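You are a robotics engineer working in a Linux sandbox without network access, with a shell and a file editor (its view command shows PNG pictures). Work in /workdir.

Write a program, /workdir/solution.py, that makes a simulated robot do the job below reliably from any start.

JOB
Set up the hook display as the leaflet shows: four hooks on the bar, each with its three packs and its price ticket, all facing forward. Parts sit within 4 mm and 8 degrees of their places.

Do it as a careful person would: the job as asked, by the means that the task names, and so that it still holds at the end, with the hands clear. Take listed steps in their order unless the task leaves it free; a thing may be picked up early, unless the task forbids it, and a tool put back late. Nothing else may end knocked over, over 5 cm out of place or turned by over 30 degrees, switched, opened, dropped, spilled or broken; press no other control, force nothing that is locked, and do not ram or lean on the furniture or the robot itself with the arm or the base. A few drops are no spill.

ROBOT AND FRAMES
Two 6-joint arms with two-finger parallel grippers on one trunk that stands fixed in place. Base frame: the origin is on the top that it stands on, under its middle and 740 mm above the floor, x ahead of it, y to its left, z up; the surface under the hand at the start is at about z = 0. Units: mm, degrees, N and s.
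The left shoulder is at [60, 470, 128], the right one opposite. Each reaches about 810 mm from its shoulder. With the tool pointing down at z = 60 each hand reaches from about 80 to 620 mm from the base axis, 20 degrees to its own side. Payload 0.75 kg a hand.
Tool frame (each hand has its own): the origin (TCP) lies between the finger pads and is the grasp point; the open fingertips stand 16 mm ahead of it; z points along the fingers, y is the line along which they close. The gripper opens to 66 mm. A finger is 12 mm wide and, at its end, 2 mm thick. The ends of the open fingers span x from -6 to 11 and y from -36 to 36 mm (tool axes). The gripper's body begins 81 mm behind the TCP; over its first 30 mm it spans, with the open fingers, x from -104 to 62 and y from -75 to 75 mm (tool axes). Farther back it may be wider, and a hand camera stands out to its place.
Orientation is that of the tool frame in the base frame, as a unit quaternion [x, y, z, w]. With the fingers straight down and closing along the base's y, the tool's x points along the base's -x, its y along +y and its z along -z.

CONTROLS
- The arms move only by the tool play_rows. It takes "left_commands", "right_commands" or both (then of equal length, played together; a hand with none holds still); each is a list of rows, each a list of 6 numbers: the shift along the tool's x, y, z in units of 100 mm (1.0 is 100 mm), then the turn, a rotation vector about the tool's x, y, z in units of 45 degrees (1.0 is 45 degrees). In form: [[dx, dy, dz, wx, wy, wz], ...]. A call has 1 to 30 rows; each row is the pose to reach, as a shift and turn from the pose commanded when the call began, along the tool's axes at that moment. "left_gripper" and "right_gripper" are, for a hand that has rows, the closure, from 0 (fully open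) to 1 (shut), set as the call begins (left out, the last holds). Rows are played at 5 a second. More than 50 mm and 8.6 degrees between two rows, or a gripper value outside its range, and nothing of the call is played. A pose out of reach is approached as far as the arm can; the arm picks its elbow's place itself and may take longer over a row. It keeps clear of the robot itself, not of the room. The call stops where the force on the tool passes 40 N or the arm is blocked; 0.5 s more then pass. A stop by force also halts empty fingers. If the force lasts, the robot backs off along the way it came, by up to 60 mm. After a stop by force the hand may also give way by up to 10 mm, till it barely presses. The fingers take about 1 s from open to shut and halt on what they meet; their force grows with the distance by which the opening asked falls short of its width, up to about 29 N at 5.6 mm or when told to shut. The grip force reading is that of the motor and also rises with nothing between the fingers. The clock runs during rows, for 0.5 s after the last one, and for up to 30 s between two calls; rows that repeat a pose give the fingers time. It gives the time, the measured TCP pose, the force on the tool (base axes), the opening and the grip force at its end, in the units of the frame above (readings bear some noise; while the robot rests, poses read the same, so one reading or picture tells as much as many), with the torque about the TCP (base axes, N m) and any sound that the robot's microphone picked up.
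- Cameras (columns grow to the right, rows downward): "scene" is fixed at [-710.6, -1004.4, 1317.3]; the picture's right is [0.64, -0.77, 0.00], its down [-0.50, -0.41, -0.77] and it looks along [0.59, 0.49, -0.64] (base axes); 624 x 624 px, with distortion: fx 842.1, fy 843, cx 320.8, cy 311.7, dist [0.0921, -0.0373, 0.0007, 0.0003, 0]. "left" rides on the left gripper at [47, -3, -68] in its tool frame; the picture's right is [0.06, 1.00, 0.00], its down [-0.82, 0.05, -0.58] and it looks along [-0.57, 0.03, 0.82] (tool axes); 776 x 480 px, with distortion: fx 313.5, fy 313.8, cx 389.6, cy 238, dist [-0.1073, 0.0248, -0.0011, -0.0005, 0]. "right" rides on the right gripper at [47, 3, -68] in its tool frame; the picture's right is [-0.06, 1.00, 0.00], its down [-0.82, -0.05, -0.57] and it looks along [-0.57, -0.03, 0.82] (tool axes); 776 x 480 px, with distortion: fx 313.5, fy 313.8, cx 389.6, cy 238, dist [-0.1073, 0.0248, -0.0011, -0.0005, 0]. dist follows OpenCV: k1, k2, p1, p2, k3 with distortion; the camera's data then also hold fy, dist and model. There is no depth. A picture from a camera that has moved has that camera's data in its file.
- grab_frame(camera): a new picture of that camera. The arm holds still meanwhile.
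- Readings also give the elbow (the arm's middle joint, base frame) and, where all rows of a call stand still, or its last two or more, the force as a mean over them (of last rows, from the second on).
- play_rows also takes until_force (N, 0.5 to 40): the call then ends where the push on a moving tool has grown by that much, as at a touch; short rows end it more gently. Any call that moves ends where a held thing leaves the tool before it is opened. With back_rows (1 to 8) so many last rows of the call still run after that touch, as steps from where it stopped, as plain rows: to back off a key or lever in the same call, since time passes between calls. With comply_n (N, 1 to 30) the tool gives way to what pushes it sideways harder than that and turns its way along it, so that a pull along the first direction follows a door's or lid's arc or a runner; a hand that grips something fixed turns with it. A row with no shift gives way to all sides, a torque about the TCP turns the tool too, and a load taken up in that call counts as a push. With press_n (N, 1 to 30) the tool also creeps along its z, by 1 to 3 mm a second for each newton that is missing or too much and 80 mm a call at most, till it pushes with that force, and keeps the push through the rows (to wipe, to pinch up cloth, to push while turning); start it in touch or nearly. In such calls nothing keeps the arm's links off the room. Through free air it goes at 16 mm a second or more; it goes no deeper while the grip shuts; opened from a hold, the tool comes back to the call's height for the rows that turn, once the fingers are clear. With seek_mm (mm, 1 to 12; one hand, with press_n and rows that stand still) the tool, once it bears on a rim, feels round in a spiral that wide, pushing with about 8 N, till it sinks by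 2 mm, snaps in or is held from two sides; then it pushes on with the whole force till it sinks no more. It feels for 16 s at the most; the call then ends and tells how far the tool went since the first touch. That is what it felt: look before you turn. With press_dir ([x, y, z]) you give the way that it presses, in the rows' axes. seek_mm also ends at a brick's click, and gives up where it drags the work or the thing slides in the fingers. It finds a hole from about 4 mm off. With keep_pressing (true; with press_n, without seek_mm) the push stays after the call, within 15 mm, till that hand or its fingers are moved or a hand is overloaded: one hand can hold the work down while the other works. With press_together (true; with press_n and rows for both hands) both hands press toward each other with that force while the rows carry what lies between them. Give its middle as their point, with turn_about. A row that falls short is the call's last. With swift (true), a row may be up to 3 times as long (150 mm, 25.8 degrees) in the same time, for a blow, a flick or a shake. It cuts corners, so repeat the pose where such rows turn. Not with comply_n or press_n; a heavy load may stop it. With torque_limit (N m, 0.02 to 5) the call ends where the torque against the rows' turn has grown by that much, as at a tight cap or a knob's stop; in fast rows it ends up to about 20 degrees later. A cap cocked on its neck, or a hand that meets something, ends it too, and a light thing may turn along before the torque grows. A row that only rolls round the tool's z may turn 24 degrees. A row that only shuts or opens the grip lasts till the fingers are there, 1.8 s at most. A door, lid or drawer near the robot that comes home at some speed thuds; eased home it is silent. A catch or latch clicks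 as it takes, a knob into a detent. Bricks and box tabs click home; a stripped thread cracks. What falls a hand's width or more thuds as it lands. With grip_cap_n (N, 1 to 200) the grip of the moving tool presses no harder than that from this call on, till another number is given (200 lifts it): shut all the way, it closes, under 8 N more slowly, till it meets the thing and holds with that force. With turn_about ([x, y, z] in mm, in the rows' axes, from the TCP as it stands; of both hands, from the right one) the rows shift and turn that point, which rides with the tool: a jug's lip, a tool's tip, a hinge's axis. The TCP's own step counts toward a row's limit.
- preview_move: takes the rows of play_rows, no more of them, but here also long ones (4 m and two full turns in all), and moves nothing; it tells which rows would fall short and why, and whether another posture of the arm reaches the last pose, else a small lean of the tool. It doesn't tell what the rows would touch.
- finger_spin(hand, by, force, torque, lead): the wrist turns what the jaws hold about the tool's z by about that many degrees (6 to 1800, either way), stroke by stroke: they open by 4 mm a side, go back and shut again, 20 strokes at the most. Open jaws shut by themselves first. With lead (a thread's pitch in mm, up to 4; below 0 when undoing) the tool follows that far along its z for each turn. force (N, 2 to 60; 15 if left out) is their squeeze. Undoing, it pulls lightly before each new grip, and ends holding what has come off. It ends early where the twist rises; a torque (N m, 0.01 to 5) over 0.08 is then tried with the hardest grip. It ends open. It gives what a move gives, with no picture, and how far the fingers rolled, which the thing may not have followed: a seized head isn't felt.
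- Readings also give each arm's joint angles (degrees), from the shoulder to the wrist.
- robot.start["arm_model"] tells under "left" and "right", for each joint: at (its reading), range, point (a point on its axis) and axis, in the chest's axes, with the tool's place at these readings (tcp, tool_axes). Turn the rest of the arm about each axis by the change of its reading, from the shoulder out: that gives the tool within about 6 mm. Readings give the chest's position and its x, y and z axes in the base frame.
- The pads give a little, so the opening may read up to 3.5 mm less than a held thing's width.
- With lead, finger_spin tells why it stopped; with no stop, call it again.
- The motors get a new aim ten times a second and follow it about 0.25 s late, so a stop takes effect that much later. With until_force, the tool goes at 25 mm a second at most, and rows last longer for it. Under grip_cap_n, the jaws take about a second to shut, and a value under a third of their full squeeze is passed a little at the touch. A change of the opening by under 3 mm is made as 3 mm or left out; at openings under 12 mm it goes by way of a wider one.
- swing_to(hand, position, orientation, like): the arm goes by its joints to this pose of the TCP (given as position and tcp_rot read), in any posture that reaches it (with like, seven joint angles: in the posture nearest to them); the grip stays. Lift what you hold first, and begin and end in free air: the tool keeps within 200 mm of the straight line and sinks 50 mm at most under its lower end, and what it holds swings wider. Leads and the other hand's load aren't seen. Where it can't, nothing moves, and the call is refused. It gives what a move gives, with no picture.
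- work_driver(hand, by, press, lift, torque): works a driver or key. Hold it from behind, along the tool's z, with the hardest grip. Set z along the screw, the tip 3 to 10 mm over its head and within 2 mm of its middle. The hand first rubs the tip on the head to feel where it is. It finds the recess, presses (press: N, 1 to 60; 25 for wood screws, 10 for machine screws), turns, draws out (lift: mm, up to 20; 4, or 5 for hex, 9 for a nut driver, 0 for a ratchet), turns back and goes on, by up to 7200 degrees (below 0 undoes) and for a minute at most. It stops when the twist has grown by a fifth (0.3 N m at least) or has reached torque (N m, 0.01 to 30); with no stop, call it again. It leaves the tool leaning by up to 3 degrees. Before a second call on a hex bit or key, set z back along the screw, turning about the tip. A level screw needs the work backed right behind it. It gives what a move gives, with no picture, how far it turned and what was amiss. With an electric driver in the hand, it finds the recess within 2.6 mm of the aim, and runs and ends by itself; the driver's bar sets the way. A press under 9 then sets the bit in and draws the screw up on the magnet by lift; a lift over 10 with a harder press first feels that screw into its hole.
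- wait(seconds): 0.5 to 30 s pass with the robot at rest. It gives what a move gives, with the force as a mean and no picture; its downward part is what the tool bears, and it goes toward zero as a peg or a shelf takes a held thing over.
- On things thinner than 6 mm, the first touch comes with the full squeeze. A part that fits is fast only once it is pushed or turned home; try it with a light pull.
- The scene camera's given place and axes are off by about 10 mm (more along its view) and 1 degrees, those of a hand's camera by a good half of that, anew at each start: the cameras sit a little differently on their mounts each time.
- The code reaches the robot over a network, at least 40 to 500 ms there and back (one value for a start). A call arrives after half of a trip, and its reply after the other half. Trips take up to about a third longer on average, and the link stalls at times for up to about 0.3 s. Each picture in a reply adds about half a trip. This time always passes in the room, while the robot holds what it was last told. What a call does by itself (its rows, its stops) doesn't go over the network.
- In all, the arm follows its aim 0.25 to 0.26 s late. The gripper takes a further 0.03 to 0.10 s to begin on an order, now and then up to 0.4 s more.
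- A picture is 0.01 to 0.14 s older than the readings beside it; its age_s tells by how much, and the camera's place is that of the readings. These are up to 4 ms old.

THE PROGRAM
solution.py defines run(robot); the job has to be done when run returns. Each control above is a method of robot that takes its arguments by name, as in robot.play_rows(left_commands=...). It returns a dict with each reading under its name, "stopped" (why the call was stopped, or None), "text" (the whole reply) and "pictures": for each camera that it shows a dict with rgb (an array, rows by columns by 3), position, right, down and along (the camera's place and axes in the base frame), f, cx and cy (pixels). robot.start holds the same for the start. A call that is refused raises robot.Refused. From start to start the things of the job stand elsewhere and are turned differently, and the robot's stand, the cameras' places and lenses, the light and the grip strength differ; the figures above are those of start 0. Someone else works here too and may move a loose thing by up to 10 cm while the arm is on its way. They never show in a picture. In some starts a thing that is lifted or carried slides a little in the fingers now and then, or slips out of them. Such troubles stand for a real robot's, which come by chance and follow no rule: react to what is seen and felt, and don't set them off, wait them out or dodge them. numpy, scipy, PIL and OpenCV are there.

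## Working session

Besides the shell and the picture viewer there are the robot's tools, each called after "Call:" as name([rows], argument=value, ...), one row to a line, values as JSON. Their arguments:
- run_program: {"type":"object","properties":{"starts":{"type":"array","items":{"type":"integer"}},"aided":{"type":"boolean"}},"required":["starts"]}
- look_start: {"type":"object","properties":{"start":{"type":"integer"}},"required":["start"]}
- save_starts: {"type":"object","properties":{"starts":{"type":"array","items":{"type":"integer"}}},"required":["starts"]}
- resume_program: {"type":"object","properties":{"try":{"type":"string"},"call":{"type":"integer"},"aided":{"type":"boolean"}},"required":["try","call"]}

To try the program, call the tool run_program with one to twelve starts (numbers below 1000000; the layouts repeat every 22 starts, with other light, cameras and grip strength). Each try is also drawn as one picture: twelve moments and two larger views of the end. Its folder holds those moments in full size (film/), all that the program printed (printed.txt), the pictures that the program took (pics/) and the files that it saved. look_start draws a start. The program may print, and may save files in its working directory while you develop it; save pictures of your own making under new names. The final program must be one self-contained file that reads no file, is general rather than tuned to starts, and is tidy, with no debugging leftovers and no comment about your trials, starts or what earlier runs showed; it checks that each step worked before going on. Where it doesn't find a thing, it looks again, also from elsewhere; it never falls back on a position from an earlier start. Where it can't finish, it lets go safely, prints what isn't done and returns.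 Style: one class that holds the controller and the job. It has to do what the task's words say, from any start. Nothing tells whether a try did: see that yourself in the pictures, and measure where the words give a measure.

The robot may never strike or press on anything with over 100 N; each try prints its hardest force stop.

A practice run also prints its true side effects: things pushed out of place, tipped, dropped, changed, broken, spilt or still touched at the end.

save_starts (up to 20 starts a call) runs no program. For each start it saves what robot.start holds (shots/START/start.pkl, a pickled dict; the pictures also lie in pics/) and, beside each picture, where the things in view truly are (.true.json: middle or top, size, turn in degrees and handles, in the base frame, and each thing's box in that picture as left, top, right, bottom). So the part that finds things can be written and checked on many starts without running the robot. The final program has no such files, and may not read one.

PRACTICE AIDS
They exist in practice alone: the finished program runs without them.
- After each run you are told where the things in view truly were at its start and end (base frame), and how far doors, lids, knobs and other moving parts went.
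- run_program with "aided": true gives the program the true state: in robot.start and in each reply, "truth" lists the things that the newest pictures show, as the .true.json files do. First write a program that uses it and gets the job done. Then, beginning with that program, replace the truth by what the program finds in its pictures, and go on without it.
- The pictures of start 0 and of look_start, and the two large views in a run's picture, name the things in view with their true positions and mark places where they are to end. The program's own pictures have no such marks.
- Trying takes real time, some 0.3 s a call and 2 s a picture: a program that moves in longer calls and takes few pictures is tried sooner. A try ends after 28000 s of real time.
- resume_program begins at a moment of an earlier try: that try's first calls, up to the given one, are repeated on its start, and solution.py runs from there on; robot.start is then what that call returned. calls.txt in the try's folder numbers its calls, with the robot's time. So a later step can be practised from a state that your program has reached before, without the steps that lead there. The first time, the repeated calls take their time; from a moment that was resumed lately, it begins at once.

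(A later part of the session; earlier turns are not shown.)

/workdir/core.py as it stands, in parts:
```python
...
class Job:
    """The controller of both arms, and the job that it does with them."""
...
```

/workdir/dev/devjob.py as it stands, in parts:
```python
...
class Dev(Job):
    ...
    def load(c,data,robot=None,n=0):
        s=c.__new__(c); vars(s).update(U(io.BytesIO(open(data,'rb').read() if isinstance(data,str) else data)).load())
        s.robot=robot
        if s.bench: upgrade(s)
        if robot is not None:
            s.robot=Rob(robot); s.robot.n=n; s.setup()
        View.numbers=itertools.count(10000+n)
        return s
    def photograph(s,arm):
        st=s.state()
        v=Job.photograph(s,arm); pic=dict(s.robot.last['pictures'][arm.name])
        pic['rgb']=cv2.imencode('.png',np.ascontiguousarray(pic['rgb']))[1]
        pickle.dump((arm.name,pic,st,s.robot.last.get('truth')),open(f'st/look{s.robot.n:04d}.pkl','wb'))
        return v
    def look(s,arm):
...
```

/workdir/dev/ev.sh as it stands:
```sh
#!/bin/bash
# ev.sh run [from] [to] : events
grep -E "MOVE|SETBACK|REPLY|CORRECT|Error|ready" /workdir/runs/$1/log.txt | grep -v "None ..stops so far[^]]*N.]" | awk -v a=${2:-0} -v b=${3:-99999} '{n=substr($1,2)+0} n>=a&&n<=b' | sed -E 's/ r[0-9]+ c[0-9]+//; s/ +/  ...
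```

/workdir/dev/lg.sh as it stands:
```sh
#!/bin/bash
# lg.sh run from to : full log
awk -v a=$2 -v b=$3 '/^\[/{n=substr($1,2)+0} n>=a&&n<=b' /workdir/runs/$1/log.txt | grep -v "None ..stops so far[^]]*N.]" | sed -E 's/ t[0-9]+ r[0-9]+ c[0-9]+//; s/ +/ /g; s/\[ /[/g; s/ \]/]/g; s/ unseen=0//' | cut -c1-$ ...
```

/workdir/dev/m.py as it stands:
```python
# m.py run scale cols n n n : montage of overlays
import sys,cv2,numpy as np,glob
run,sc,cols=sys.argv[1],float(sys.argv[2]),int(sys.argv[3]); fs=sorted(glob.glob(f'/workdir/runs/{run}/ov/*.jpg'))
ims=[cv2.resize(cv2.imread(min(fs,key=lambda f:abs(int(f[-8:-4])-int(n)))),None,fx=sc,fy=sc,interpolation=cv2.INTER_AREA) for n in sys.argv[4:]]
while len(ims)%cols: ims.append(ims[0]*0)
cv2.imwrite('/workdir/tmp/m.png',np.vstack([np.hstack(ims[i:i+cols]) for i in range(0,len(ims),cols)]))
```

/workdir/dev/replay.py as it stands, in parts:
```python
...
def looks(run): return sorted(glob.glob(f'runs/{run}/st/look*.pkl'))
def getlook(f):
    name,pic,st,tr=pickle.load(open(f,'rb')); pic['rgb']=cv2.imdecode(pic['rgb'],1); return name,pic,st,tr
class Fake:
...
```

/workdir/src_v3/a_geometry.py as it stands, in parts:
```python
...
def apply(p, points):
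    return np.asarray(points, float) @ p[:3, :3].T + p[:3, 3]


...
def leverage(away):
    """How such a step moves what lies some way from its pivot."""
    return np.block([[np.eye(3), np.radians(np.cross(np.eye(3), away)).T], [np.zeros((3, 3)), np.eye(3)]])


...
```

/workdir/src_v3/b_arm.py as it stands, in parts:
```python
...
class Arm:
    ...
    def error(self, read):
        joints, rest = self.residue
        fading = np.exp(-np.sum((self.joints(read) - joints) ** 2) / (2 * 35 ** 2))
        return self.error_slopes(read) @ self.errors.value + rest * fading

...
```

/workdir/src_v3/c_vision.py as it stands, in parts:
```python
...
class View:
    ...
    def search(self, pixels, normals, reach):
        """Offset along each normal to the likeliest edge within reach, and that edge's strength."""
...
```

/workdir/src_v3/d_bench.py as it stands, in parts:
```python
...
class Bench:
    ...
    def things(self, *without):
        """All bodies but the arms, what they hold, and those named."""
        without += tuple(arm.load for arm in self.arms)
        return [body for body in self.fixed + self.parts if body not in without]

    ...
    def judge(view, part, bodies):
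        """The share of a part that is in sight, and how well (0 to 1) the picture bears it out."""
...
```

```bash
cd /workdir && cat > dev/tr.py <<'EOF'
# tr.py run [from to]: changes of the true places of things on the display, from the saved looks
import sys,glob,pickle,numpy as np
run=sys.argv[1]; a,b=(map(int,sys.argv[2:4]) if len(sys.argv)>3 else (0,99999)); known=[]
for f in sorted(glob.glob(f'/workdir/runs/{run}/st/look*.pkl')):
    n=int(f[-8:-4])
    if n>b: break
    T=pickle.load(open(f,'rb'))[3] or []; out=[]
    for t in T:
        c=np.array(t['centre'])
        if c[2]<100: continue
        k=min((k for k in known if k[0]==t['name']),key=lambda k:np.linalg.norm(k[1]-c),default=None)
        if k is None or np.linalg.norm(k[1]-c)>13: known.append([t['name'],c,n,t['yaw'],0]); continue
        k[4]+=1
        if np.abs(k[1]-c).max()>1.5 or abs(k[3]-t['yaw'])>2.5:
            if n>=a and k[4]>4: out.append(f"{t['name'][:12]} {k[1].astype(int)}@{k[2]} {(c-k[1]).astype(int)} yaw {t['yaw']+90:.0f} tilt {t.get('tilt')}")
            k[1]=c; k[3]=t['yaw']
        k[2]=n
    if out: print(n,'; '.join(out))
EOF
python dev/tr.py 024_start10 0 760; echo; python dev/tr.py 024_start11 0 1500; dev/ev.sh 024_start10 0 604 | cut -c1-110
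```

```text
281 display hook [385 130 198]@277 [-1  0 -2] yaw 0 tilt 2
319 display hook [384 219 198]@314 [ 0  0 -2] yaw 0 tilt 2
341 display hook [385 -50 198]@336 [-1  0 -2] yaw 0 tilt 2
479 rim block pa [352 130 137]@475 [-1  0  3] yaw 0 tilt 0
484 rim block pa [351 130 140]@479 [ 3  0 -3] yaw 0 tilt 0
653 scourer pack [382 220 147]@648 [ 0 -2  0] yaw 0 tilt 0
666 display hook [384 219 196]@662 [ 0 -1  2] yaw 0 tilt 2
675 display hook [384 218 198]@666 [ 0  3 -2] yaw 0 tilt 2; green price  [433 217 232]@666 [-1  3  0] yaw 0 tilt 7; scourer pack [352 219 147]@666 [6 2 0] yaw 0 tilt 0; scourer pack [382 218 147]@666 [6 3 0] yaw 0 tilt 0; scourer pack [410 219 147]@666 [6 2 0] yaw 0 tilt 0
687 display hook [384 221 196]@683 [1 0 4] yaw 0 tilt 1; green price  [432 220 232]@683 [3 0 3] yaw 0 tilt 0; scourer pack [358 221 147]@683 [2 0 5] yaw 0 tilt 1; scourer pack [388 221 147]@683 [1 0 4] yaw 0 tilt 1; scourer pack [416 221 147]@683 [0 0 3] yaw 0 tilt 1
692 display hook [385 221 200]@687 [-1 -2 -4] yaw 0 tilt 2; green price  [435 220 235]@687 [-3 -1 -3] yaw 0 tilt 7; scourer pack [360 221 152]@687 [ 2 -2 -5] yaw 0 tilt 0; scourer pack [389 221 151]@687 [ 3 -2 -4] yaw 0 tilt 0; scourer pack [416 221 150]@687 [ 3 -2 -3] yaw 0 tilt 0
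700 scourer pack [392 219 147]@696 [-1  1  3] yaw 0 tilt 1
704 scourer pack [362 219 147]@700 [-8  0  0] yaw 0 tilt 6; scourer pack [391 220 150]@700 [-8 -1 -3] yaw 0 tilt 2

1122 display hook [385 120 198]@1116 [-1  0 -2] yaw 0 tilt 2
1245 scourer pack [381 120 147]@1242 [10  0  0] yaw -10 tilt 0; scourer pack [409 120 147]@1242 [9 0 0] yaw -9 tilt 1
[10 t20] ready True [438 86 -0. ] [array([-2.1, 3.4, 1.9, 0.2, -0.3, -1. ]), array([-8.7, 3.3, -2.4, -0.1, -0.
[51 t155] MOVE right blue pack [392 60 61] -> [208 -93 91] cost 1.1 a [0.5 0. -0.9] c [0. 1. 0.] plan 15s
[66 t196] MOVE left yellow pack [628 2.7 56] -> [108 106 81] cost 6.5 a [-0.3 -0.7 -0.7] c [0.9 -0.2 -0.2] pla
[84 t234] MOVE left red pack [248 133 65] -> [233 181 101] cost 1.7 a [0.3 0. -1. ] c [0. 1. 0.] plan 1.1s
[100 t264] MOVE left yellow pack [337 144 56] -> [83 -93 81] cost 1.7 a [0.3 0. -1. ] c [0. 1. 0.] plan 1.1s
[117 t300] MOVE left green pack [316 -37 51] -> [133 206 71] cost 1.2 a [0. 0. -1.] c [0. 1. 0.] plan 0.8s
[134 t331] MOVE left hook [348 641 22] -> hook 2 cost 2.0 a [0.2 0. -1. ] c [0. 1. 0.] plan 0.3s
[157 t371] MOVE left hook [194 505 22] -> hook 1 cost 2.0 a [0. 0. -1.] c [0. 1. 0.] plan 1.1s
[179 t411] MOVE left hook [566 182 22] -> [243 429 31] cost 7.6 a [0.3 0. -1. ] c [0. 1. 0.] plan 1.0s
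[197 t444] MOVE left hook [232 382 15] -> hook 3 cost 2.6 a [0.5 0. -0.9] c [0. 1. 0.] plan 0.4s
[219 t482] MOVE left hook [518 468 22] -> [355 -30 31] cost 8.2 a [0. 0. -1.] c [1. 0. 0.] plan 0.8s
[237 t516] MOVE right hook [308 -16 15] -> hook 4 cost 3.3 a [0.5 0. -0.9] c [0. 1. 0.] plan 0.5s
[260 t564] MOVE left blue pack [203 -92 62] -> blue pack 1 cost 0.9 a [0.3 0. -1. ] c [0. 1. 0.] plan 0.7s
[281 t604] MOVE left red pack [149 15 67] -> red pack 1 cost 0.3 a [0.3 0. -1. ] c [-0. -1. -0.] plan 0.3s
[301 t640] MOVE left green pack [131 205 51] -> green pack 1 cost 0.5 a [0.3 0. -1. ] c [-0. -1. -0.] plan 0.3
[319 t670] MOVE right yellow pack [104 105 56] -> yellow pack 1 cost 1.3 a [0.3 0. -0.9] c [0. 1. 0.] plan 0.8
[341 t712] MOVE right yellow pack [82 -94 55] -> yellow pack 2 cost 1.2 a [0.2 0. -1. ] c [0. 1. 0.] plan 0.7s
[361 t743] MOVE left red pack [233 182 65] -> red pack 2 cost 1.1 a [0.3 0. -1. ] c [0. 1. 0.] plan 0.3s
[383 t787] MOVE left green pack [377 517 50] -> green pack 2 cost 0.5 a [0.3 0. -1. ] c [-0. -1. -0.] plan 0.3
[402 t820] MOVE left blue pack [336 419 61] -> blue pack 2 cost 0.8 a [0.3 0. -1. ] c [-0. -1. -0.] plan 0.2s
[422 t864] MOVE left blue pack [528 667 60] -> blue pack 3 cost 0.5 a [0.3 0. -1. ] c [0. 1. 0.] plan 0.2s
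[443 t902] MOVE left red pack [554 297 65] -> red pack 3 cost 1.1 a [0.1 0. -1. ] c [-0. -1. -0.] plan 0.5s
[462 t936] CORRECT red pack 2 [-2.1 1.2 -1.9 1.1 0.7 0.1]
[466 t945] CORRECTED red pack 2 [-2.1 1.2 -1.9 1.1 0.7 0.1] | true lint sheet pack [381, 40, 132] yaw -90 tilt
[466 t945] CORRECT red pack 2 [-2.1 1.2 -1.9 1.1 0.7 0.1]
[469 t949] CORRECTED red pack 2 [-2.1 1.2 -1.9 1.1 0.7 0.1] | true lint sheet pack [381, 40, 132] yaw -90 tilt
[469 t949] CORRECT red pack 2 [-2.1 1.2 -1.9 1.1 0.7 0.1]
[472 t952] CORRECTED red pack 2 [-2.1 1.2 -1.9 1.1 0.7 0.1] | true lint sheet pack [381, 40, 132] yaw -90 tilt
[472 t952] CORRECT blue pack 3 [-1.3 0.3 -3.1 -0. 0. -0. ]
[484 t971] CORRECTED blue pack 3 [0. 0.2 -3.2 0.2 -0. 0.1] | true rim block pack [354, 130, 137] yaw -90 tilt 
[484 t971] MOVE right yellow pack [249 71 56] -> yellow pack 3 cost 1.9 a [0.7 0. -0.7] c [0. 1. 0.] plan 0.8s
[504 t1014] CORRECT red pack 3 [1.9 1. -2.4 0.4 -0.3 0.3]
[507 t1018] CORRECTED red pack 3 [0.5 0.1 -2.3 -0.3 -0.7 -0.1] | true lint sheet pack [355, 40, 132] yaw -90 t
[507 t1018] CORRECT yellow pack 3 [1.4 -1.9 -3. -0.1 0. -0.5]
[510 t1023] CORRECTED yellow pack 3 [-0.6 -0.4 -2. -0.1 -0.2 -0. ] | true display hook [384, -50, 196] yaw -90
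[510 t1023] MOVE right green pack [93 -215 51] -> [108 -93 71] cost 0.7 a [0.3 0. -1. ] c [0. 1. 0.] plan 0.4s
[525 t1049] MOVE left green pack [105 -94 51] -> green pack 3 cost 1.1 a [0.3 0. -1. ] c [0. 1. 0.] plan 0.5s
[547 t1089] MOVE right yellow ticket [471 -231 26] -> yellow ticket cost 1.4 a [0. 0.5 -0.9] c [1. 0. 0.] plan
[575 t1132] MOVE right red ticket [471 -327 26] -> red ticket cost 3.1 a [0. 0.8 -0.6] c [1. 0. 0.] plan 0.1s
[604 t1177] MOVE right green ticket [415 -328 26] -> [191 -57 223] HANDOVER cost 2.1 a [0. 0.8 -0.6] c [1. 0. 
```

```bash
cd /workdir && cat dev/acc.py dev/see.py; sed -n 1,30p dev/replay.py; ls runs/024_start10/st | grep -c look; dev/ev.sh 024_start11 1200 1300 | cut -c1-140;  W=170 dev/lg.sh 024_start11 1238 1248
```

```text
# acc.py run...: estimated vs true error of the packs, just after they were put
import sys,re,glob,pickle,numpy as np
np.set_printoptions(suppress=True,precision=1,linewidth=200)
rows=[]
for run in sys.argv[1:]:
  for d in sorted(glob.glob(f'runs/{run}*')):
    T=None
    for f in sorted(glob.glob(d+'/st/look*.pkl'))[:25]:
        for t in pickle.load(open(f,'rb'))[3] or []:
            if t['name'].startswith('green price'): T=np.array(t['centre'])+(23,413,0)
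        if T is not None: break
    last=None
    for l in open(d+'/log.txt'):
        if 'MOVE' in l: mv=l; cs=[]
        if 'carry to' in l: last=np.array(re.search(r'miss \[(.*?)\]',l)[1].split(),float)
        m=re.search(r'PUT (\w+) pack \[(.*?)\] err \[(.*?)\] seen (\w+) \| true (.*?) \[(.*?)\]',l)
        if m and 'pack' in m[5] and re.search(r'-> \w+ pack (\d)',mv):
            k=int(re.search(r'-> \w+ pack (\d)',mv)[1]); t=np.array(eval(m[6])); e=np.array(m[3].split(),float)
            if abs(t[1]-float(m[2].split()[1]))>30: continue
            te=t[0]-(T[0]-25.2-28*(k-1))
            if abs(te)>10: continue
            rows.append((k,te,e[0],-last[0],e[4]))
            if '-v' in sys.argv: print(d[-8:],m[1],k,'true %.1f'%te,'est',e,'miss',last,re.search(r'approach (\[.*?\])',mv)[1])
r=np.array(rows)
for k in (1,2,3): print(k,r[r[:,0]==k].mean(0),r[r[:,0]==k].std(0))
print('true-est',(r[:,1]-r[:,2]).mean(),(r[:,1]-r[:,2]).std(),'true-ctl',(r[:,1]-r[:,3]).mean(),(r[:,1]-r[:,3]).std(),'max',abs(r[:,1]).max())
# see.py run x y z [n]: crops of the nearest looks at a point
from devjob import *
from replay import *
run=sys.argv[1]; p=np.array(sys.argv[2:5],float); n=int(sys.argv[5]) if len(sys.argv)>5 else 6
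lo,hi=(map(int,sys.argv[6:8]) if len(sys.argv)>7 else (0,9999))
out=[]
for f in looks(run):
    if not lo<=int(f[-8:-4])<=hi: continue
    name,pic,st,tr=getlook(f); s=Dev.load(st)
    if s.bench is None: continue
    arm=s.arms[name=='right']; s.robot=Fake(); s.robot.pic=pic; v=Job.photograph(s,arm); v.pose=arm.tool@arm.mount
    if Bench.coverage(v,p[None],[])[0]>0:
        d=np.linalg.norm(p-v.eye); c=v.project(p)[0]; w=int(110*v.f/d)
        im=cv2.getRectSubPix(np.clip(255*(v.rgb[:,:,::-1]/255.)**(1/1.5),0,255).astype(np.uint8),(2*w,int(1.5*w)),tuple(map(float,c)))
        im=cv2.resize(im,(520,390),interpolation=cv2.INTER_CUBIC); cv2.putText(im,f[-8:-4],(5,20),0,.7,(0,255,255),2); out.append((d,im))
cv2.imwrite('tmp/m.jpg',grid([i for d,i in sorted(out,key=lambda o:o[0])[:n]],3))
# replay.py run [from] [to] [-v] [-o]: runs the perception on saved looks in sequence
from devjob import *
import glob,json,re
def looks(run): return sorted(glob.glob(f'runs/{run}/st/look*.pkl'))
def getlook(f):
    name,pic,st,tr=pickle.load(open(f,'rb')); pic['rgb']=cv2.imdecode(pic['rgb'],1); return name,pic,st,tr
class Fake:
    n=0;t=0;last={}
    def grab_frame(s,camera): return {'pictures':{camera:s.pic}}
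def truth0(run):
    s=int(run.split('start')[1])%22
    return pickle.load(open(f'shots/{s}/start.pkl','rb')),[t for t in json.load(open(f'shots/{s}/pics/000_scene.true.json'))]
def alltruth(run):
    T=[]
    for f in looks(run):
        for t in pickle.load(open(f,'rb'))[3] or []:
            if not any(np.linalg.norm(np.subtract(t['centre'],u['centre']))<3 for u in T): T.append(t)
    return T
NAMES={'scourer pack':'green pack','rim block pack':'blue pack','lint sheet pack':'red pack','display hook':'hook'}
def compare(B,T,all=False):
    g=[t for t in T if t['name']=='green price ticket']
    off=np.array([g[0]['centre'][0]+23,g[0]['centre'][1]+413,0])-B.origin
    for p in B.parts:
        t=min(T,key=lambda t:np.linalg.norm(t['centre']-p.middle-off)); d=p.middle+off-t['centre']; y=wrap(bearing(p.pose[:3,0])-90-t['yaw'])
        if p.kind.colour=='yellow' and np.linalg.norm(d)>20: bad=p.unsure
        else: bad=np.linalg.norm(d[:2])>5 or abs(d[2])>6 or (abs(y)>5 and p.pose[2,2]>.9) or p.unsure or p.pose[2,2]<.997
        if bad or all: print('  ',p.kind,p.middle,'rest',B.rest_of(p),'front %.1f near %.0f doubt %.2f'%(p.front,p.nearest,p.doubt_left),'|',t['name'],d,round(y),t.get('tilt'))
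def replay(run,a=0,b=99999,verbose=False,ov=False):
    j=None; t0=time.process_time(); done=None;k=0
    for f in looks(run):
225
[1222 t3448] MOVE left blue pack [278 331 63] -> blue pack 3 cost 1.1 a [0.3 0. -1. ] c [-0. -1. -0.] plan 0.3s
[1233 t3491] SETBACK a blue pack slipped out of the left hand
[1243 t3534] REPLY stopped in row 13 (left hand): the held thing left the tool
[1243 t3534] SETBACK the left arm stopped: stopped in row 13 (left hand): the held thing left the tool
[1255 t3572] MOVE left blue pack [376 244 12] -> [332 401 91] cost 2.7 a [-1. 0. -0.3] c [-0. -1. -0.] plan 1.3s
[1271 t3613] MOVE left blue pack [331 400 62] -> blue pack 3 cost 0.5 a [0.3 0. -1. ] c [-0. -1. -0.] plan 0.2s
[1298 t3692] CORRECT green pack 2 [10 0.5 -2.3 0.5 0.1 -10 ]
[1298 t3692] CORRECTED green pack 2 [10 0.5 -2.3 0.5 0.1 -10 ] | true scourer pack [391, 120, 147] yaw -100 tilt 0
[1298 t3692] CORRECT green pack 2 [10 0.5 -2.3 0.5 0.1 -10 ]
[1298 t3692] CORRECTED green pack 2 [10 0.5 -2.3 0.5 0.1 -10 ] | true scourer pack [391, 120, 147] yaw -100 tilt 0
[1298 t3692] CORRECT green pack 2 [10 0.5 -2.3 0.5 0.1 -10 ]
[1298 t3692] CORRECTED green pack 2 [10 0.5 -2.3 0.5 0.1 -10 ] | true scourer pack [391, 120, 147] yaw -100 tilt 0
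[1298 t3692] MOVE right green pack [181 -400 51] -> [107 -98 71] cost 1.5 a [-0.3 0. -1. ] c [0. 1. 0.] plan 0.4s
[1238] look left 6.2s loc=1 [0.4 -0. 0.2 -0. 0.2 -0.2] unseen=31
[1240] look left 5.6s loc=1 [-0.3 -0.1 -0.2 -0.1 0.1 0.1] unseen=19
[1242] look left 6.1s loc=1 [0. -0.1 0.1 0.1 -0.1 0.] unseen=13
[1243 t3534] REPLY stopped in row 13 (left hand): the held thing left the tool; the commanded pose is now the measured one ['heard: thud', 'stops so far: 2, the hardest a
[1243] SETBACK the left arm stopped: stopped in row 13 (left hand): the held thing left the tool; the commanded pose is now the measured one
[1245] look left 3.8s loc=1 [0.7 1. 0.7 -0. -0.1 -0.1] unseen=11
 + blue pack [373.6 241.4 12.1] rest=1 yaw=85
[1247] look left 3.4s loc=1 [0.1 0.3 0.4 -0.1 0.1 -0.1] unseen=8
```

```bash
cd /workdir && W=170 dev/lg.sh 024_start11 1222 1238; python dev/m.py 024_start11 0.5 3 1228 1232 1235 1238 1240 1242
```

```text
[1222] look right 4.5s loc=1 [0.1 0.1 0.1 -0. 0. -0.] unseen=1
[1222] PUT yellow pack [355.8 -153.4 141.4] err [-0.7 0.2 -2.7 0.1 -0.4 0.2] seen True | true display hook [384.0, -150.0, 196.0] yaw -90.0 tilt 2
[1222] MOVE left blue pack [278.8 331.6 63.1] -> blue pack 3 cost 1.1 approach [0.3 0. -1.] closing [-0. -1. -0.] plan 0.3s
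[1225] look left 3.9s loc=1 [-0.4 1.2 1.5 -0. 0.2 -0.1] unseen=1
[1227] look left 4.9s loc=1 [0.1 0.3 -0.4 0.1 0. -0.1] unseen=1
[1228] settle(1.6) [-0.2 0.5 0.3 0.1 0.1 -0.1] -> [-0.2 0.5 0.3 0.1 0.1 -0.1] in 0
[1231] look left 4.3s loc=1 [0.4 -0.1 -0.2 0.1 0.1 -0.1] unseen=1 inhand=[-3.8 0.1 16.8 0.1 0.3 -0.1] w=44.5
[1231] took blue pack w 44.5
[1233] SETBACK a blue pack slipped out of the left hand
[1235] look left 5.6s loc=1 [-0.4 -0. 0.2 0. 0. 0.1] unseen=53
[1238] look left 6.2s loc=1 [0.4 -0. 0.2 -0. 0.2 -0.2] unseen=31
```

View /workdir/tmp/m.png

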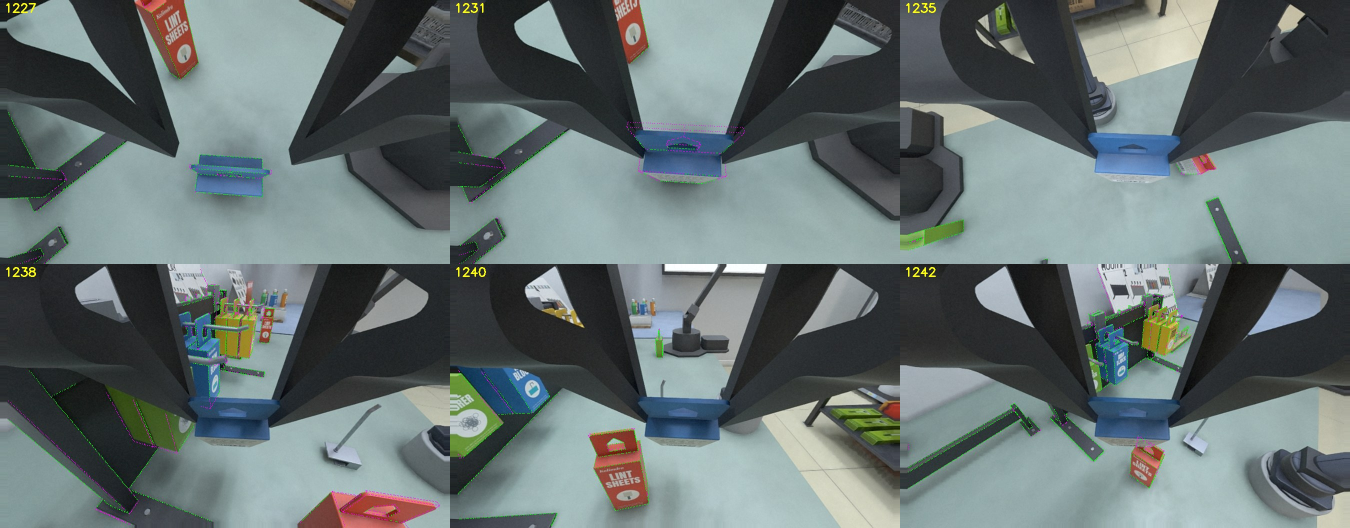

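```bash
cd /workdir && cat > dev/slides.py <<'EOF'
import sys,re,glob,numpy as np
for run in sys.argv[1:]:
  for d in sorted(glob.glob(f'/workdir/runs/{run}*')):
    out=[];mv='';took=0
    for l in open(d+'/log.txt'):
        n=re.match(r'\[(\d+)',l); n=int(n[1]) if n else 0
        if 'out of reach' in l and 'start11' not in d and d[-11:-7] in ('024_','24_s'): break
        if 'MOVE ' in l and 'NO MOVE' not in l: mv=re.search(r'MOVE \w+ (.*?) \[',l)[1].split()[-1]
        if 'took' in l: took+=1
        m=re.search(r'inhand=\[(.*?)\] w=([\d.]+)',l)
        if m:
            v=np.array(m[1].split(),float)
            if np.linalg.norm(v[:3])>4.5 or np.linalg.norm(v[3:])>6: out.append(f'{n}:{mv} {np.linalg.norm(v[:3]):.0f}mm/{np.linalg.norm(v[3:]):.0f}d w{float(m[2]):.0f}')
            w=float(m[2])
        if 'slipped' in l: out.append(f'{n}:{mv} SLIP')
    print(d[14:],took,'|',', '.join(out))
EOF
python dev/slides.py 015 016 017 018 019 02[0-4]
```

```text
015_start0 16 | 337:pack SLIP
015_start5 22 | 
016_start10 0 | 
017_start10 0 | 
018_start0 27 | 64:pack SLIP, 189:hook 6mm/1d w16, 440:pack 7mm/1d w49
018_start28 27 | 93:pack 7mm/1d w49, 111:hook 2mm/7d w16, 547:pack 16mm/2d w47
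018_start30 34 | 87:pack 5mm/0d w25, 104:pack SLIP, 177:hook SLIP, 713:pack 8mm/1d w49, 734:pack SLIP
018_start5 28 | 
019_start0 0 | 615: 5mm/12d w2
020_start0 0 | Traceback (most recent call last):
  File "/workdir/dev/slides.py", line 5, in <module>
    for l in open(d+'/log.txt'):
             ~~~~^^^^^^^^^^^^^^
FileNotFoundError: [Errno 2] No such file or directory: '/workdir/runs/021_start0/log.txt'
```

```bash
cd /workdir && python dev/slides.py 024 | cut -c1-900; dev/ev.sh 024_start10 704 2000 | cut -c1-130 | head -40
```

```text
024_start10 30 | 
024_start11 31 | 125:hook 4mm/10d w16, 276:hook SLIP, 316:hook SLIP, 351:hook SLIP, 1231:pack 17mm/0d w44, 1233:pack SLIP, 1287:pack 5mm/0d w45
024_start3 14 | 358:hook 10mm/11d w30, 359:hook SLIP, 1799:pack 5mm/0d w47
024_start7 24 | 1900:pack 6mm/1d w49
[704 t1341] CORRECTED green pack 2 [-0.1 -0.7 -0.2 -0. -0.2 -0. ] | true scourer pack [383, 219, 147] yaw -90 tilt 2
[704 t1341] MOVE right blue ticket [415 -230 26] -> [197 59 244] HANDOVER cost 2.1 a [0. 0.8 -0.6] c [1. 0. 0.] plan 1.4s
[727 t1382] MOVE left blue ticket [196 61 254] -> blue ticket cost 0.0 a [0. -0.3 -0.9] c [1. 0. 0.] plan 0.0s
```

```bash
cd /workdir && dev/ev.sh 024_start11 100 480 | cut -c1-140; python dev/m.py 024_start11 0.5 3 125 272 275 312 315 350
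```

```text
[109 t259] SETBACK the fingers missed a hook
[109 t259] MOVE left hook [547 -12 21] -> [375 600 31] cost 8.8 a [-0.4 -0.7 -0.6] c [-0.9 0.1 0.4] plan 12s
[129 t312] REPLY stopped in row 5 (left hand): the force on the tool passed its limit at 40 N 
[129 t312] SETBACK the left arm stopped: stopped in row 5 (left hand): the force on the tool passed its limit at 40 N 
[129 t312] MOVE left hook [339 581 42] -> [356 554 31] cost 2.2 a [0. -0.8 -0.5] c [-1. 0. -0.] plan 0.7s
[132 t317] REPLY stopped in row 5 (left hand): the force on the tool passed its limit at 43 N 
[132 t317] SETBACK the left arm stopped: stopped in row 5 (left hand): the force on the tool passed its limit at 43 N 
[132 t317] MOVE left hook [316 557 46] -> [306 563 15 ] cost 2.1 a [0. -0.9 -0.5] c [-1. 0. -0.] plan 0.7s
[140 t331] MOVE left hook [480 568 22] -> hook 1 cost 2.3 a [0.2 0. -1. ] c [-0. -1. -0.] plan 0.2s
[164 t374] MOVE left hook [314 437 23 ] -> hook 2 cost 2.8 a [0.6 0. -0.8] c [0. 1. 0.] plan 0.2s
[192 t420] CORRECT hook 1 [0.3 1.2 -1.7 -0. -1.7 -0.4]
[195 t424] CORRECTED hook 1 [0.4 0.3 -1.7 -0. -1.5 -0.1] | true display hook [385, 120, 197] yaw -90 tilt 1
[195 t424] MOVE left hook [580 139 23] -> [131 -115 31] cost 4.4 a [0. -0.5 -0.9] c [1. 0. 0.] plan 0.6s
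[215 t456] MOVE right hook [82 -122 14] -> hook 4 cost 2.6 a [0.1 0. -1. ] c [0. 1. 0.] plan 0.2s
[241 t499] MOVE left hook [257 576 14] -> [131 -224 31] cost 9.8 a [0. -0.7 -0.7] c [1. 0. 0.] plan 0.6s
[263 t539] MOVE right hook [82 -222 14] -> hook 3 cost 5.5 a [0.4 0. -0.9] c [0. 1. 0.] plan 0.1s
[276 t566] REPLY stopped in row 6 (right hand): the held thing left the tool
[276 t566] SETBACK a hook slipped out of the right hand
[284 t587] MOVE right hook [247 -217 12] -> [172 -241 15 ] cost 9.5 a [-0.5 0.8 0.4] c [0. -0.5 0.9] plan 4.7s
[304 t632] MOVE right hook [132 -270 14 ] -> [122 -144 31] cost 5.4 a [0. 0.7 -0.7] c [-1. -0. -0.] plan 0.8s
[316 t657] REPLY stopped in row 6 (right hand): the held thing left the tool
[316 t657] SETBACK a hook slipped out of the right hand
[320 t666] MOVE right yellow pack [242 -142 56] -> [232 -148 81] cost 0.8 a [0.3 0. -1. ] c [0. 1. 0.] plan 0.7s
[338 t699] MOVE left hook [137 19 13 ] -> [180 24 253] HANDOVER cost 6.6 a [-0.5 0. 0.9] c [-0. 1. -0.] plan 0.8s
[351 t730] REPLY stopped in row 6 (left hand): the held thing left the tool
[351 t730] SETBACK a hook slipped out of the left hand
[429 t980] NO MOVE for ['hook 3'] missing ['hook']
```

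View /workdir/tmp/m.png

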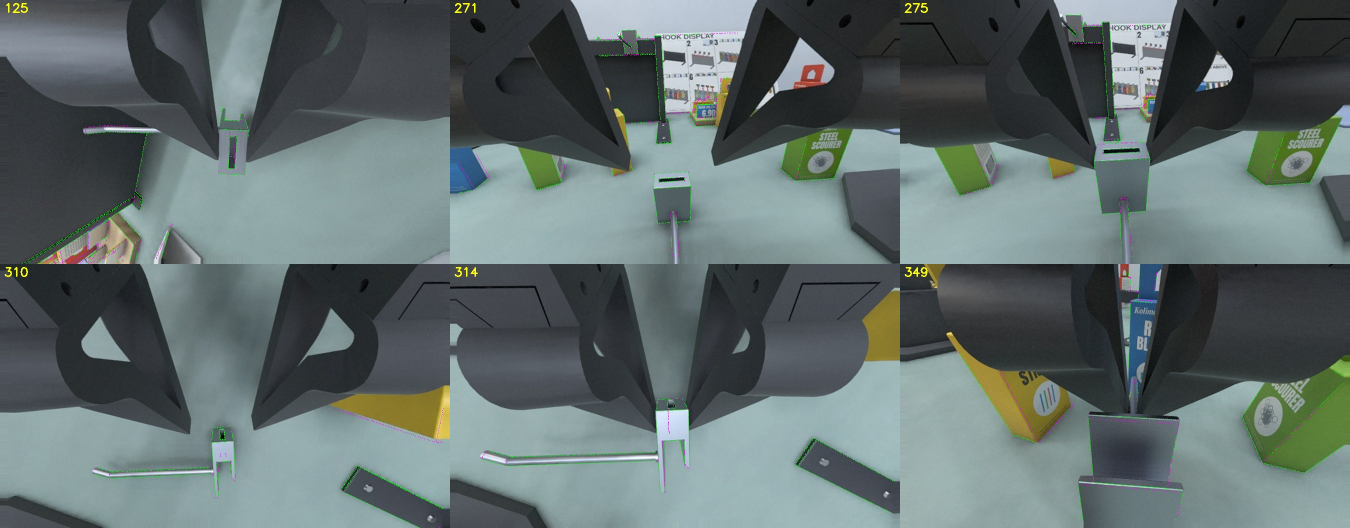

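```bash
cd /workdir && W=150 dev/lg.sh 024_start3 234 246; dev/ev.sh 024_start11 480 1100 | grep -E "hook|SETB" | cut -c1-100 | head -20; python dev/m.py 024_start3 0.62 2 238 241 243 157
```

```text
[234] look left 0.2s loc=1 [-0.2 0.8 0.6 0. -0. 0.1] unseen=28
[234] MOVE left hook [426.1 162.2 22.7] -> [78.1 276.8 15.] cost 6.2 approach [-0. 0.6 -0.8] closing [0. -0.8 -0.6] plan 30.8s
[237] look left 0.3s loc=1 [0. 0.1 -0.6 -0. 0. 0.1] unseen=28
[241] look left 0.2s loc=1 [-0.6 0.1 0.6 -0.2 0.2 0.] unseen=28
[243] look left 0.2s loc=1 [0.1 -0.2 0.5 -0. 0. -0.] unseen=28
[245] look left 0.2s loc=1 [-0. -0. -0.1 -0. -0. 0.] unseen=28
[245] SETBACK a hook does not show clearly
[518 t1274] NO MOVE for ['hook 3'] missing ['hook']
[609 t1577] NO MOVE for ['hook 3'] missing ['hook']
[707 t1907] NO MOVE for ['hook 3'] missing ['hook']
[797 t2221] NO MOVE for ['hook 3'] missing ['hook']
[893 t2540] NO MOVE for ['hook 3'] missing ['hook']
[941 t2700] MOVE right hook [540 -253 16] -> [230 -239 31] cost 7.1 a [-0.3 -0. -1. ] c [0.9 0.3 -0.
[952 t2732] SETBACK the fingers missed a hook
[952 t2732] MOVE right hook [540 -256 16] -> [256 -246 31] cost 7.4 a [-0.3 -0. -1. ] c [0.9 0.3 -0.
[965 t2759] SETBACK the fingers missed a hook
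[965 t2759] MOVE right hook [540 -257 17] -> [230 -283 31] cost 8.2 a [-0.1 -0. -1. ] c [0.9 0.5 -0.
[977 t2783] SETBACK the fingers missed a hook
[977 t2783] MOVE right hook [540 -259 17] -> [180 -258 31] cost 8.7 a [-0.3 -0. -1. ] c [0.9 0.3 -0.
[988 t2803] SETBACK the fingers missed a hook
[988 t2803] MOVE right hook [541 -257 17 ] -> [231 -245 31] cost 9.5 a [-0.3 -0. -1. ] c [0.9 0.3 -0
[999 t2824] SETBACK a hook does not show clearly
[1047 t2990] CORRECT hook 4 [-0.3 2.1 -1.6 0. -1.7 -0.1]
[1051 t3001] CORRECTED hook 4 [-0.3 0.3 -1.7 0.4 -1.5 0.3] | true display hook [384, -150, 196] yaw 
```

View /workdir/tmp/m.png

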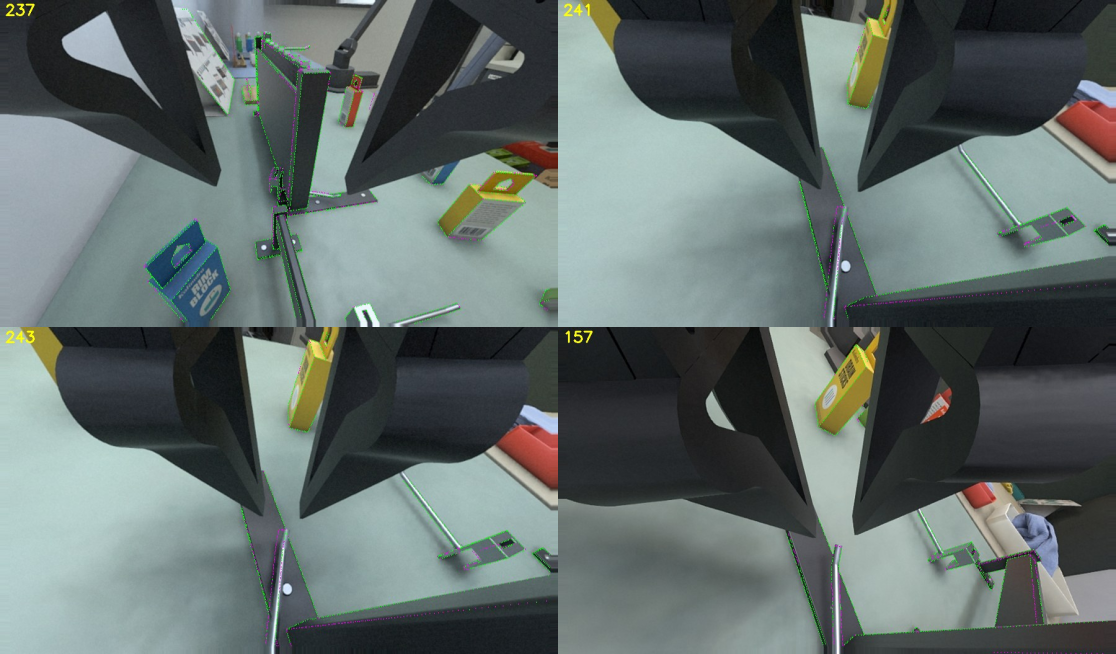

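```bash
cd /workdir && cat > dev/slotacc.py <<'EOF'
from devjob import *
from replay import *
rows=[]
for run in sys.argv[2:]:
    T0=None
    for f in looks(run):
        name,pic,st,tr=getlook(f)
        for t in tr or []:
            if T0 is None and t['name'].startswith('green price'): T0=np.array(t['centre'])*[1,1,0]+(23,413,0)
        try: s=Dev.load(st)
        except Exception as e: print(e); break
        if s.bench is None or not any(x.filled for x in s.bench.slots) or not tr or T0 is None: continue
        s.robot=Fake(); s.robot.pic=pic; arm=s.arms[name=='right']; B=s.bench; B.missing=lambda:[]
        for p in B.parts: p.nearest=np.inf
        v=Job.photograph(s,arm); s.photograph=lambda a:v; Job.look(s,arm)
        if not v.located: continue
        for x in B.slots:
            if x.filled and x.part.seen==v.number:
                m=x.part.middle+T0-B.origin; t=min(tr,key=lambda t:np.linalg.norm(t['centre']-m))
                if np.linalg.norm(t['centre']-m)<12:
                    L=leverage(x.part.middle-apply(v.pose,v.pivot))[:3]; bodies=B.things()
                    rows.append((x.kind.name,m-t['centre'],x.part.middle-v.eye,B.judge(v,x.part,bodies),L@v.doubt@L.T,x.part.doubt[:3,:3],run,int(f[-8:-4]),x.name,x.error()[:3]))
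pickle.dump(rows,open(sys.argv[1],'wb')); print(len(rows))
EOF
(timeout 550 python dev/slotacc.py tmp/sa1.pkl 024_start10 018_start5 018_start0 &  timeout 550 python dev/slotacc.py tmp/sa2.pkl 024_start11 018_start28; wait) 2>&1 | tail -5
cat > tmp/p.py <<'EOF'
import pickle,numpy as np,glob
np.set_printoptions(suppress=True,precision=2,linewidth=200)
R=sum([pickle.load(open(f,'rb')) for f in glob.glob('tmp/sa?.pkl')],[])
for kind in ('hook','pack','ticket'):
  for lo,hi in ((0,170),(170,250),(250,350),(350,450),(450,700)):
    r=[x for x in R if x[0]==kind and lo<np.linalg.norm(x[2])<=hi]
    if len(r)<3: continue
    e=np.array([x[1] for x in r]); u=np.array([x[2]/np.linalg.norm(x[2]) for x in r]); al=(e*u).sum(1); ac=np.linalg.norm(e-al[:,None]*u,axis=1)
    print(kind,lo,hi,len(r),'mean',e.mean(0),'sd',e.std(0),'along %.2f+-%.2f across rms %.2f'%(al.mean(),al.std(),np.sqrt((ac**2).mean()/2)),'cam',np.sqrt(np.median([np.diag(x[4]) for x in r],0)),'part',np.sqrt(np.median([np.diag(x[5]) for x in r],0)))
EOF
python tmp/p.py
```

```text
1030
583
hook 0 170 248 mean [0.17 0.14 0.03] sd [0.32 0.62 0.48] along 0.12+-0.60 across rms 0.44 cam [0.09 0.12 0.09] part [0.14 0.14 0.17]
hook 170 250 175 mean [ 0.2  -0.04  0.17] sd [0.26 0.64 0.41] along -0.16+-0.54 across rms 0.45 cam [0.09 0.17 0.3 ] part [0.18 0.24 0.19]
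hook 250 350 113 mean [0.21 0.05 0.18] sd [0.29 0.79 0.34] along 0.14+-0.72 across rms 0.42 cam [0.22 0.22 0.27] part [0.31 0.49 0.19]
hook 350 450 67 mean [0.25 0.61 0.2 ] sd [0.3  1.09 0.34] along 0.32+-1.11 across rms 0.52 cam [0.26 0.23 0.27] part [0.37 0.8  0.19]
hook 450 700 49 mean [0.19 0.3  0.2 ] sd [0.45 1.05 0.82] along 0.41+-0.90 across rms 0.76 cam [0.31 0.26 0.31] part [0.44 1.33 0.19]
pack 0 170 185 mean [ 0.13  0.17 -0.89] sd [0.53 0.6  0.58] along 0.96+-0.70 across rms 0.46 cam [0.28 0.38 0.25] part [0.11 0.18 0.26]
pack 170 250 299 mean [ 0.05  0.21 -0.97] sd [0.6  0.73 0.68] along 1.06+-0.86 across rms 0.49 cam [0.16 0.24 0.37] part [0.26 0.27 0.5 ]
pack 250 350 217 mean [ 0.19  0.17 -0.78] sd [0.61 0.73 0.64] along 0.88+-0.86 across rms 0.49 cam [0.2  0.2  0.36] part [0.4  0.53 0.55]
pack 350 450 107 mean [ 0.22  0.29 -0.61] sd [0.87 0.76 0.41] along 0.72+-0.89 across rms 0.59 cam [0.31 0.23 0.37] part [0.57 0.91 0.54]
pack 450 700 68 mean [ 0.27  0.27 -0.75] sd [0.95 0.85 0.74] along 0.75+-0.83 across rms 0.90 cam [0.34 0.25 0.35] part [0.75 1.41 0.52]
ticket 0 170 26 mean [ 0.34 -0.09 -1.61] sd [0.63 0.84 0.87] along 1.56+-0.93 across rms 0.79 cam [0.1  0.23 0.35] part [0.13 0.42 0.39]
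ticket 170 250 8 mean [ 0.71  0.15 -1.19] sd [1.05 0.71 1.49] along 1.23+-1.60 across rms 0.91 cam [0.19 0.29 0.26] part [0.34 0.64 0.38]
ticket 250 350 29 mean [ 0.96  0.68 -1.16] sd [0.64 0.61 1.08] along 1.16+-1.24 across rms 0.95 cam [0.27 0.28 0.36] part [0.4  0.79 0.36]
ticket 350 450 16 mean [ 0.5   1.03 -0.94] sd [0.73 0.84 0.65] along 1.49+-0.87 across rms 0.66 cam [0.31 0.21 0.38] part [0.46 1.05 0.36]
ticket 450 700 6 mean [ 0.05 -0.37 -0.92] sd [0.67 0.98 0.57] along 0.32+-1.22 across rms 0.76 cam [0.33 0.22 0.3 ] part [0.5  1.36 0.37]
```

```bash
cd /workdir && grep -B1 "+ hook" runs/024_start11/log.txt | grep -A1 -E "^\[(9[0-9][0-9]|[4-8][0-9][0-9]) " | sed -E 's/ t[0-9]+ r.*//' | tr -d '\n' | sed 's/--/\n/g; s/  */ /g' | head -20; echo; python dev/m.py 024_start11 0.62 2 939 944 947 952
```

```text
[589 + hook [ 540.4 -260.6 22.8] rest=None yaw=86
[770 + hook [ 527.1 -436.1 17.6] rest=0 yaw=-96
[848 + hook [164.2 38.9 49.5] rest=5 yaw=-80
[882 + hook [166.5 26.3 56. ] rest=None yaw=51
[935 + hook [ 539.6 -252.1 22. ] rest=3 yaw=87
```

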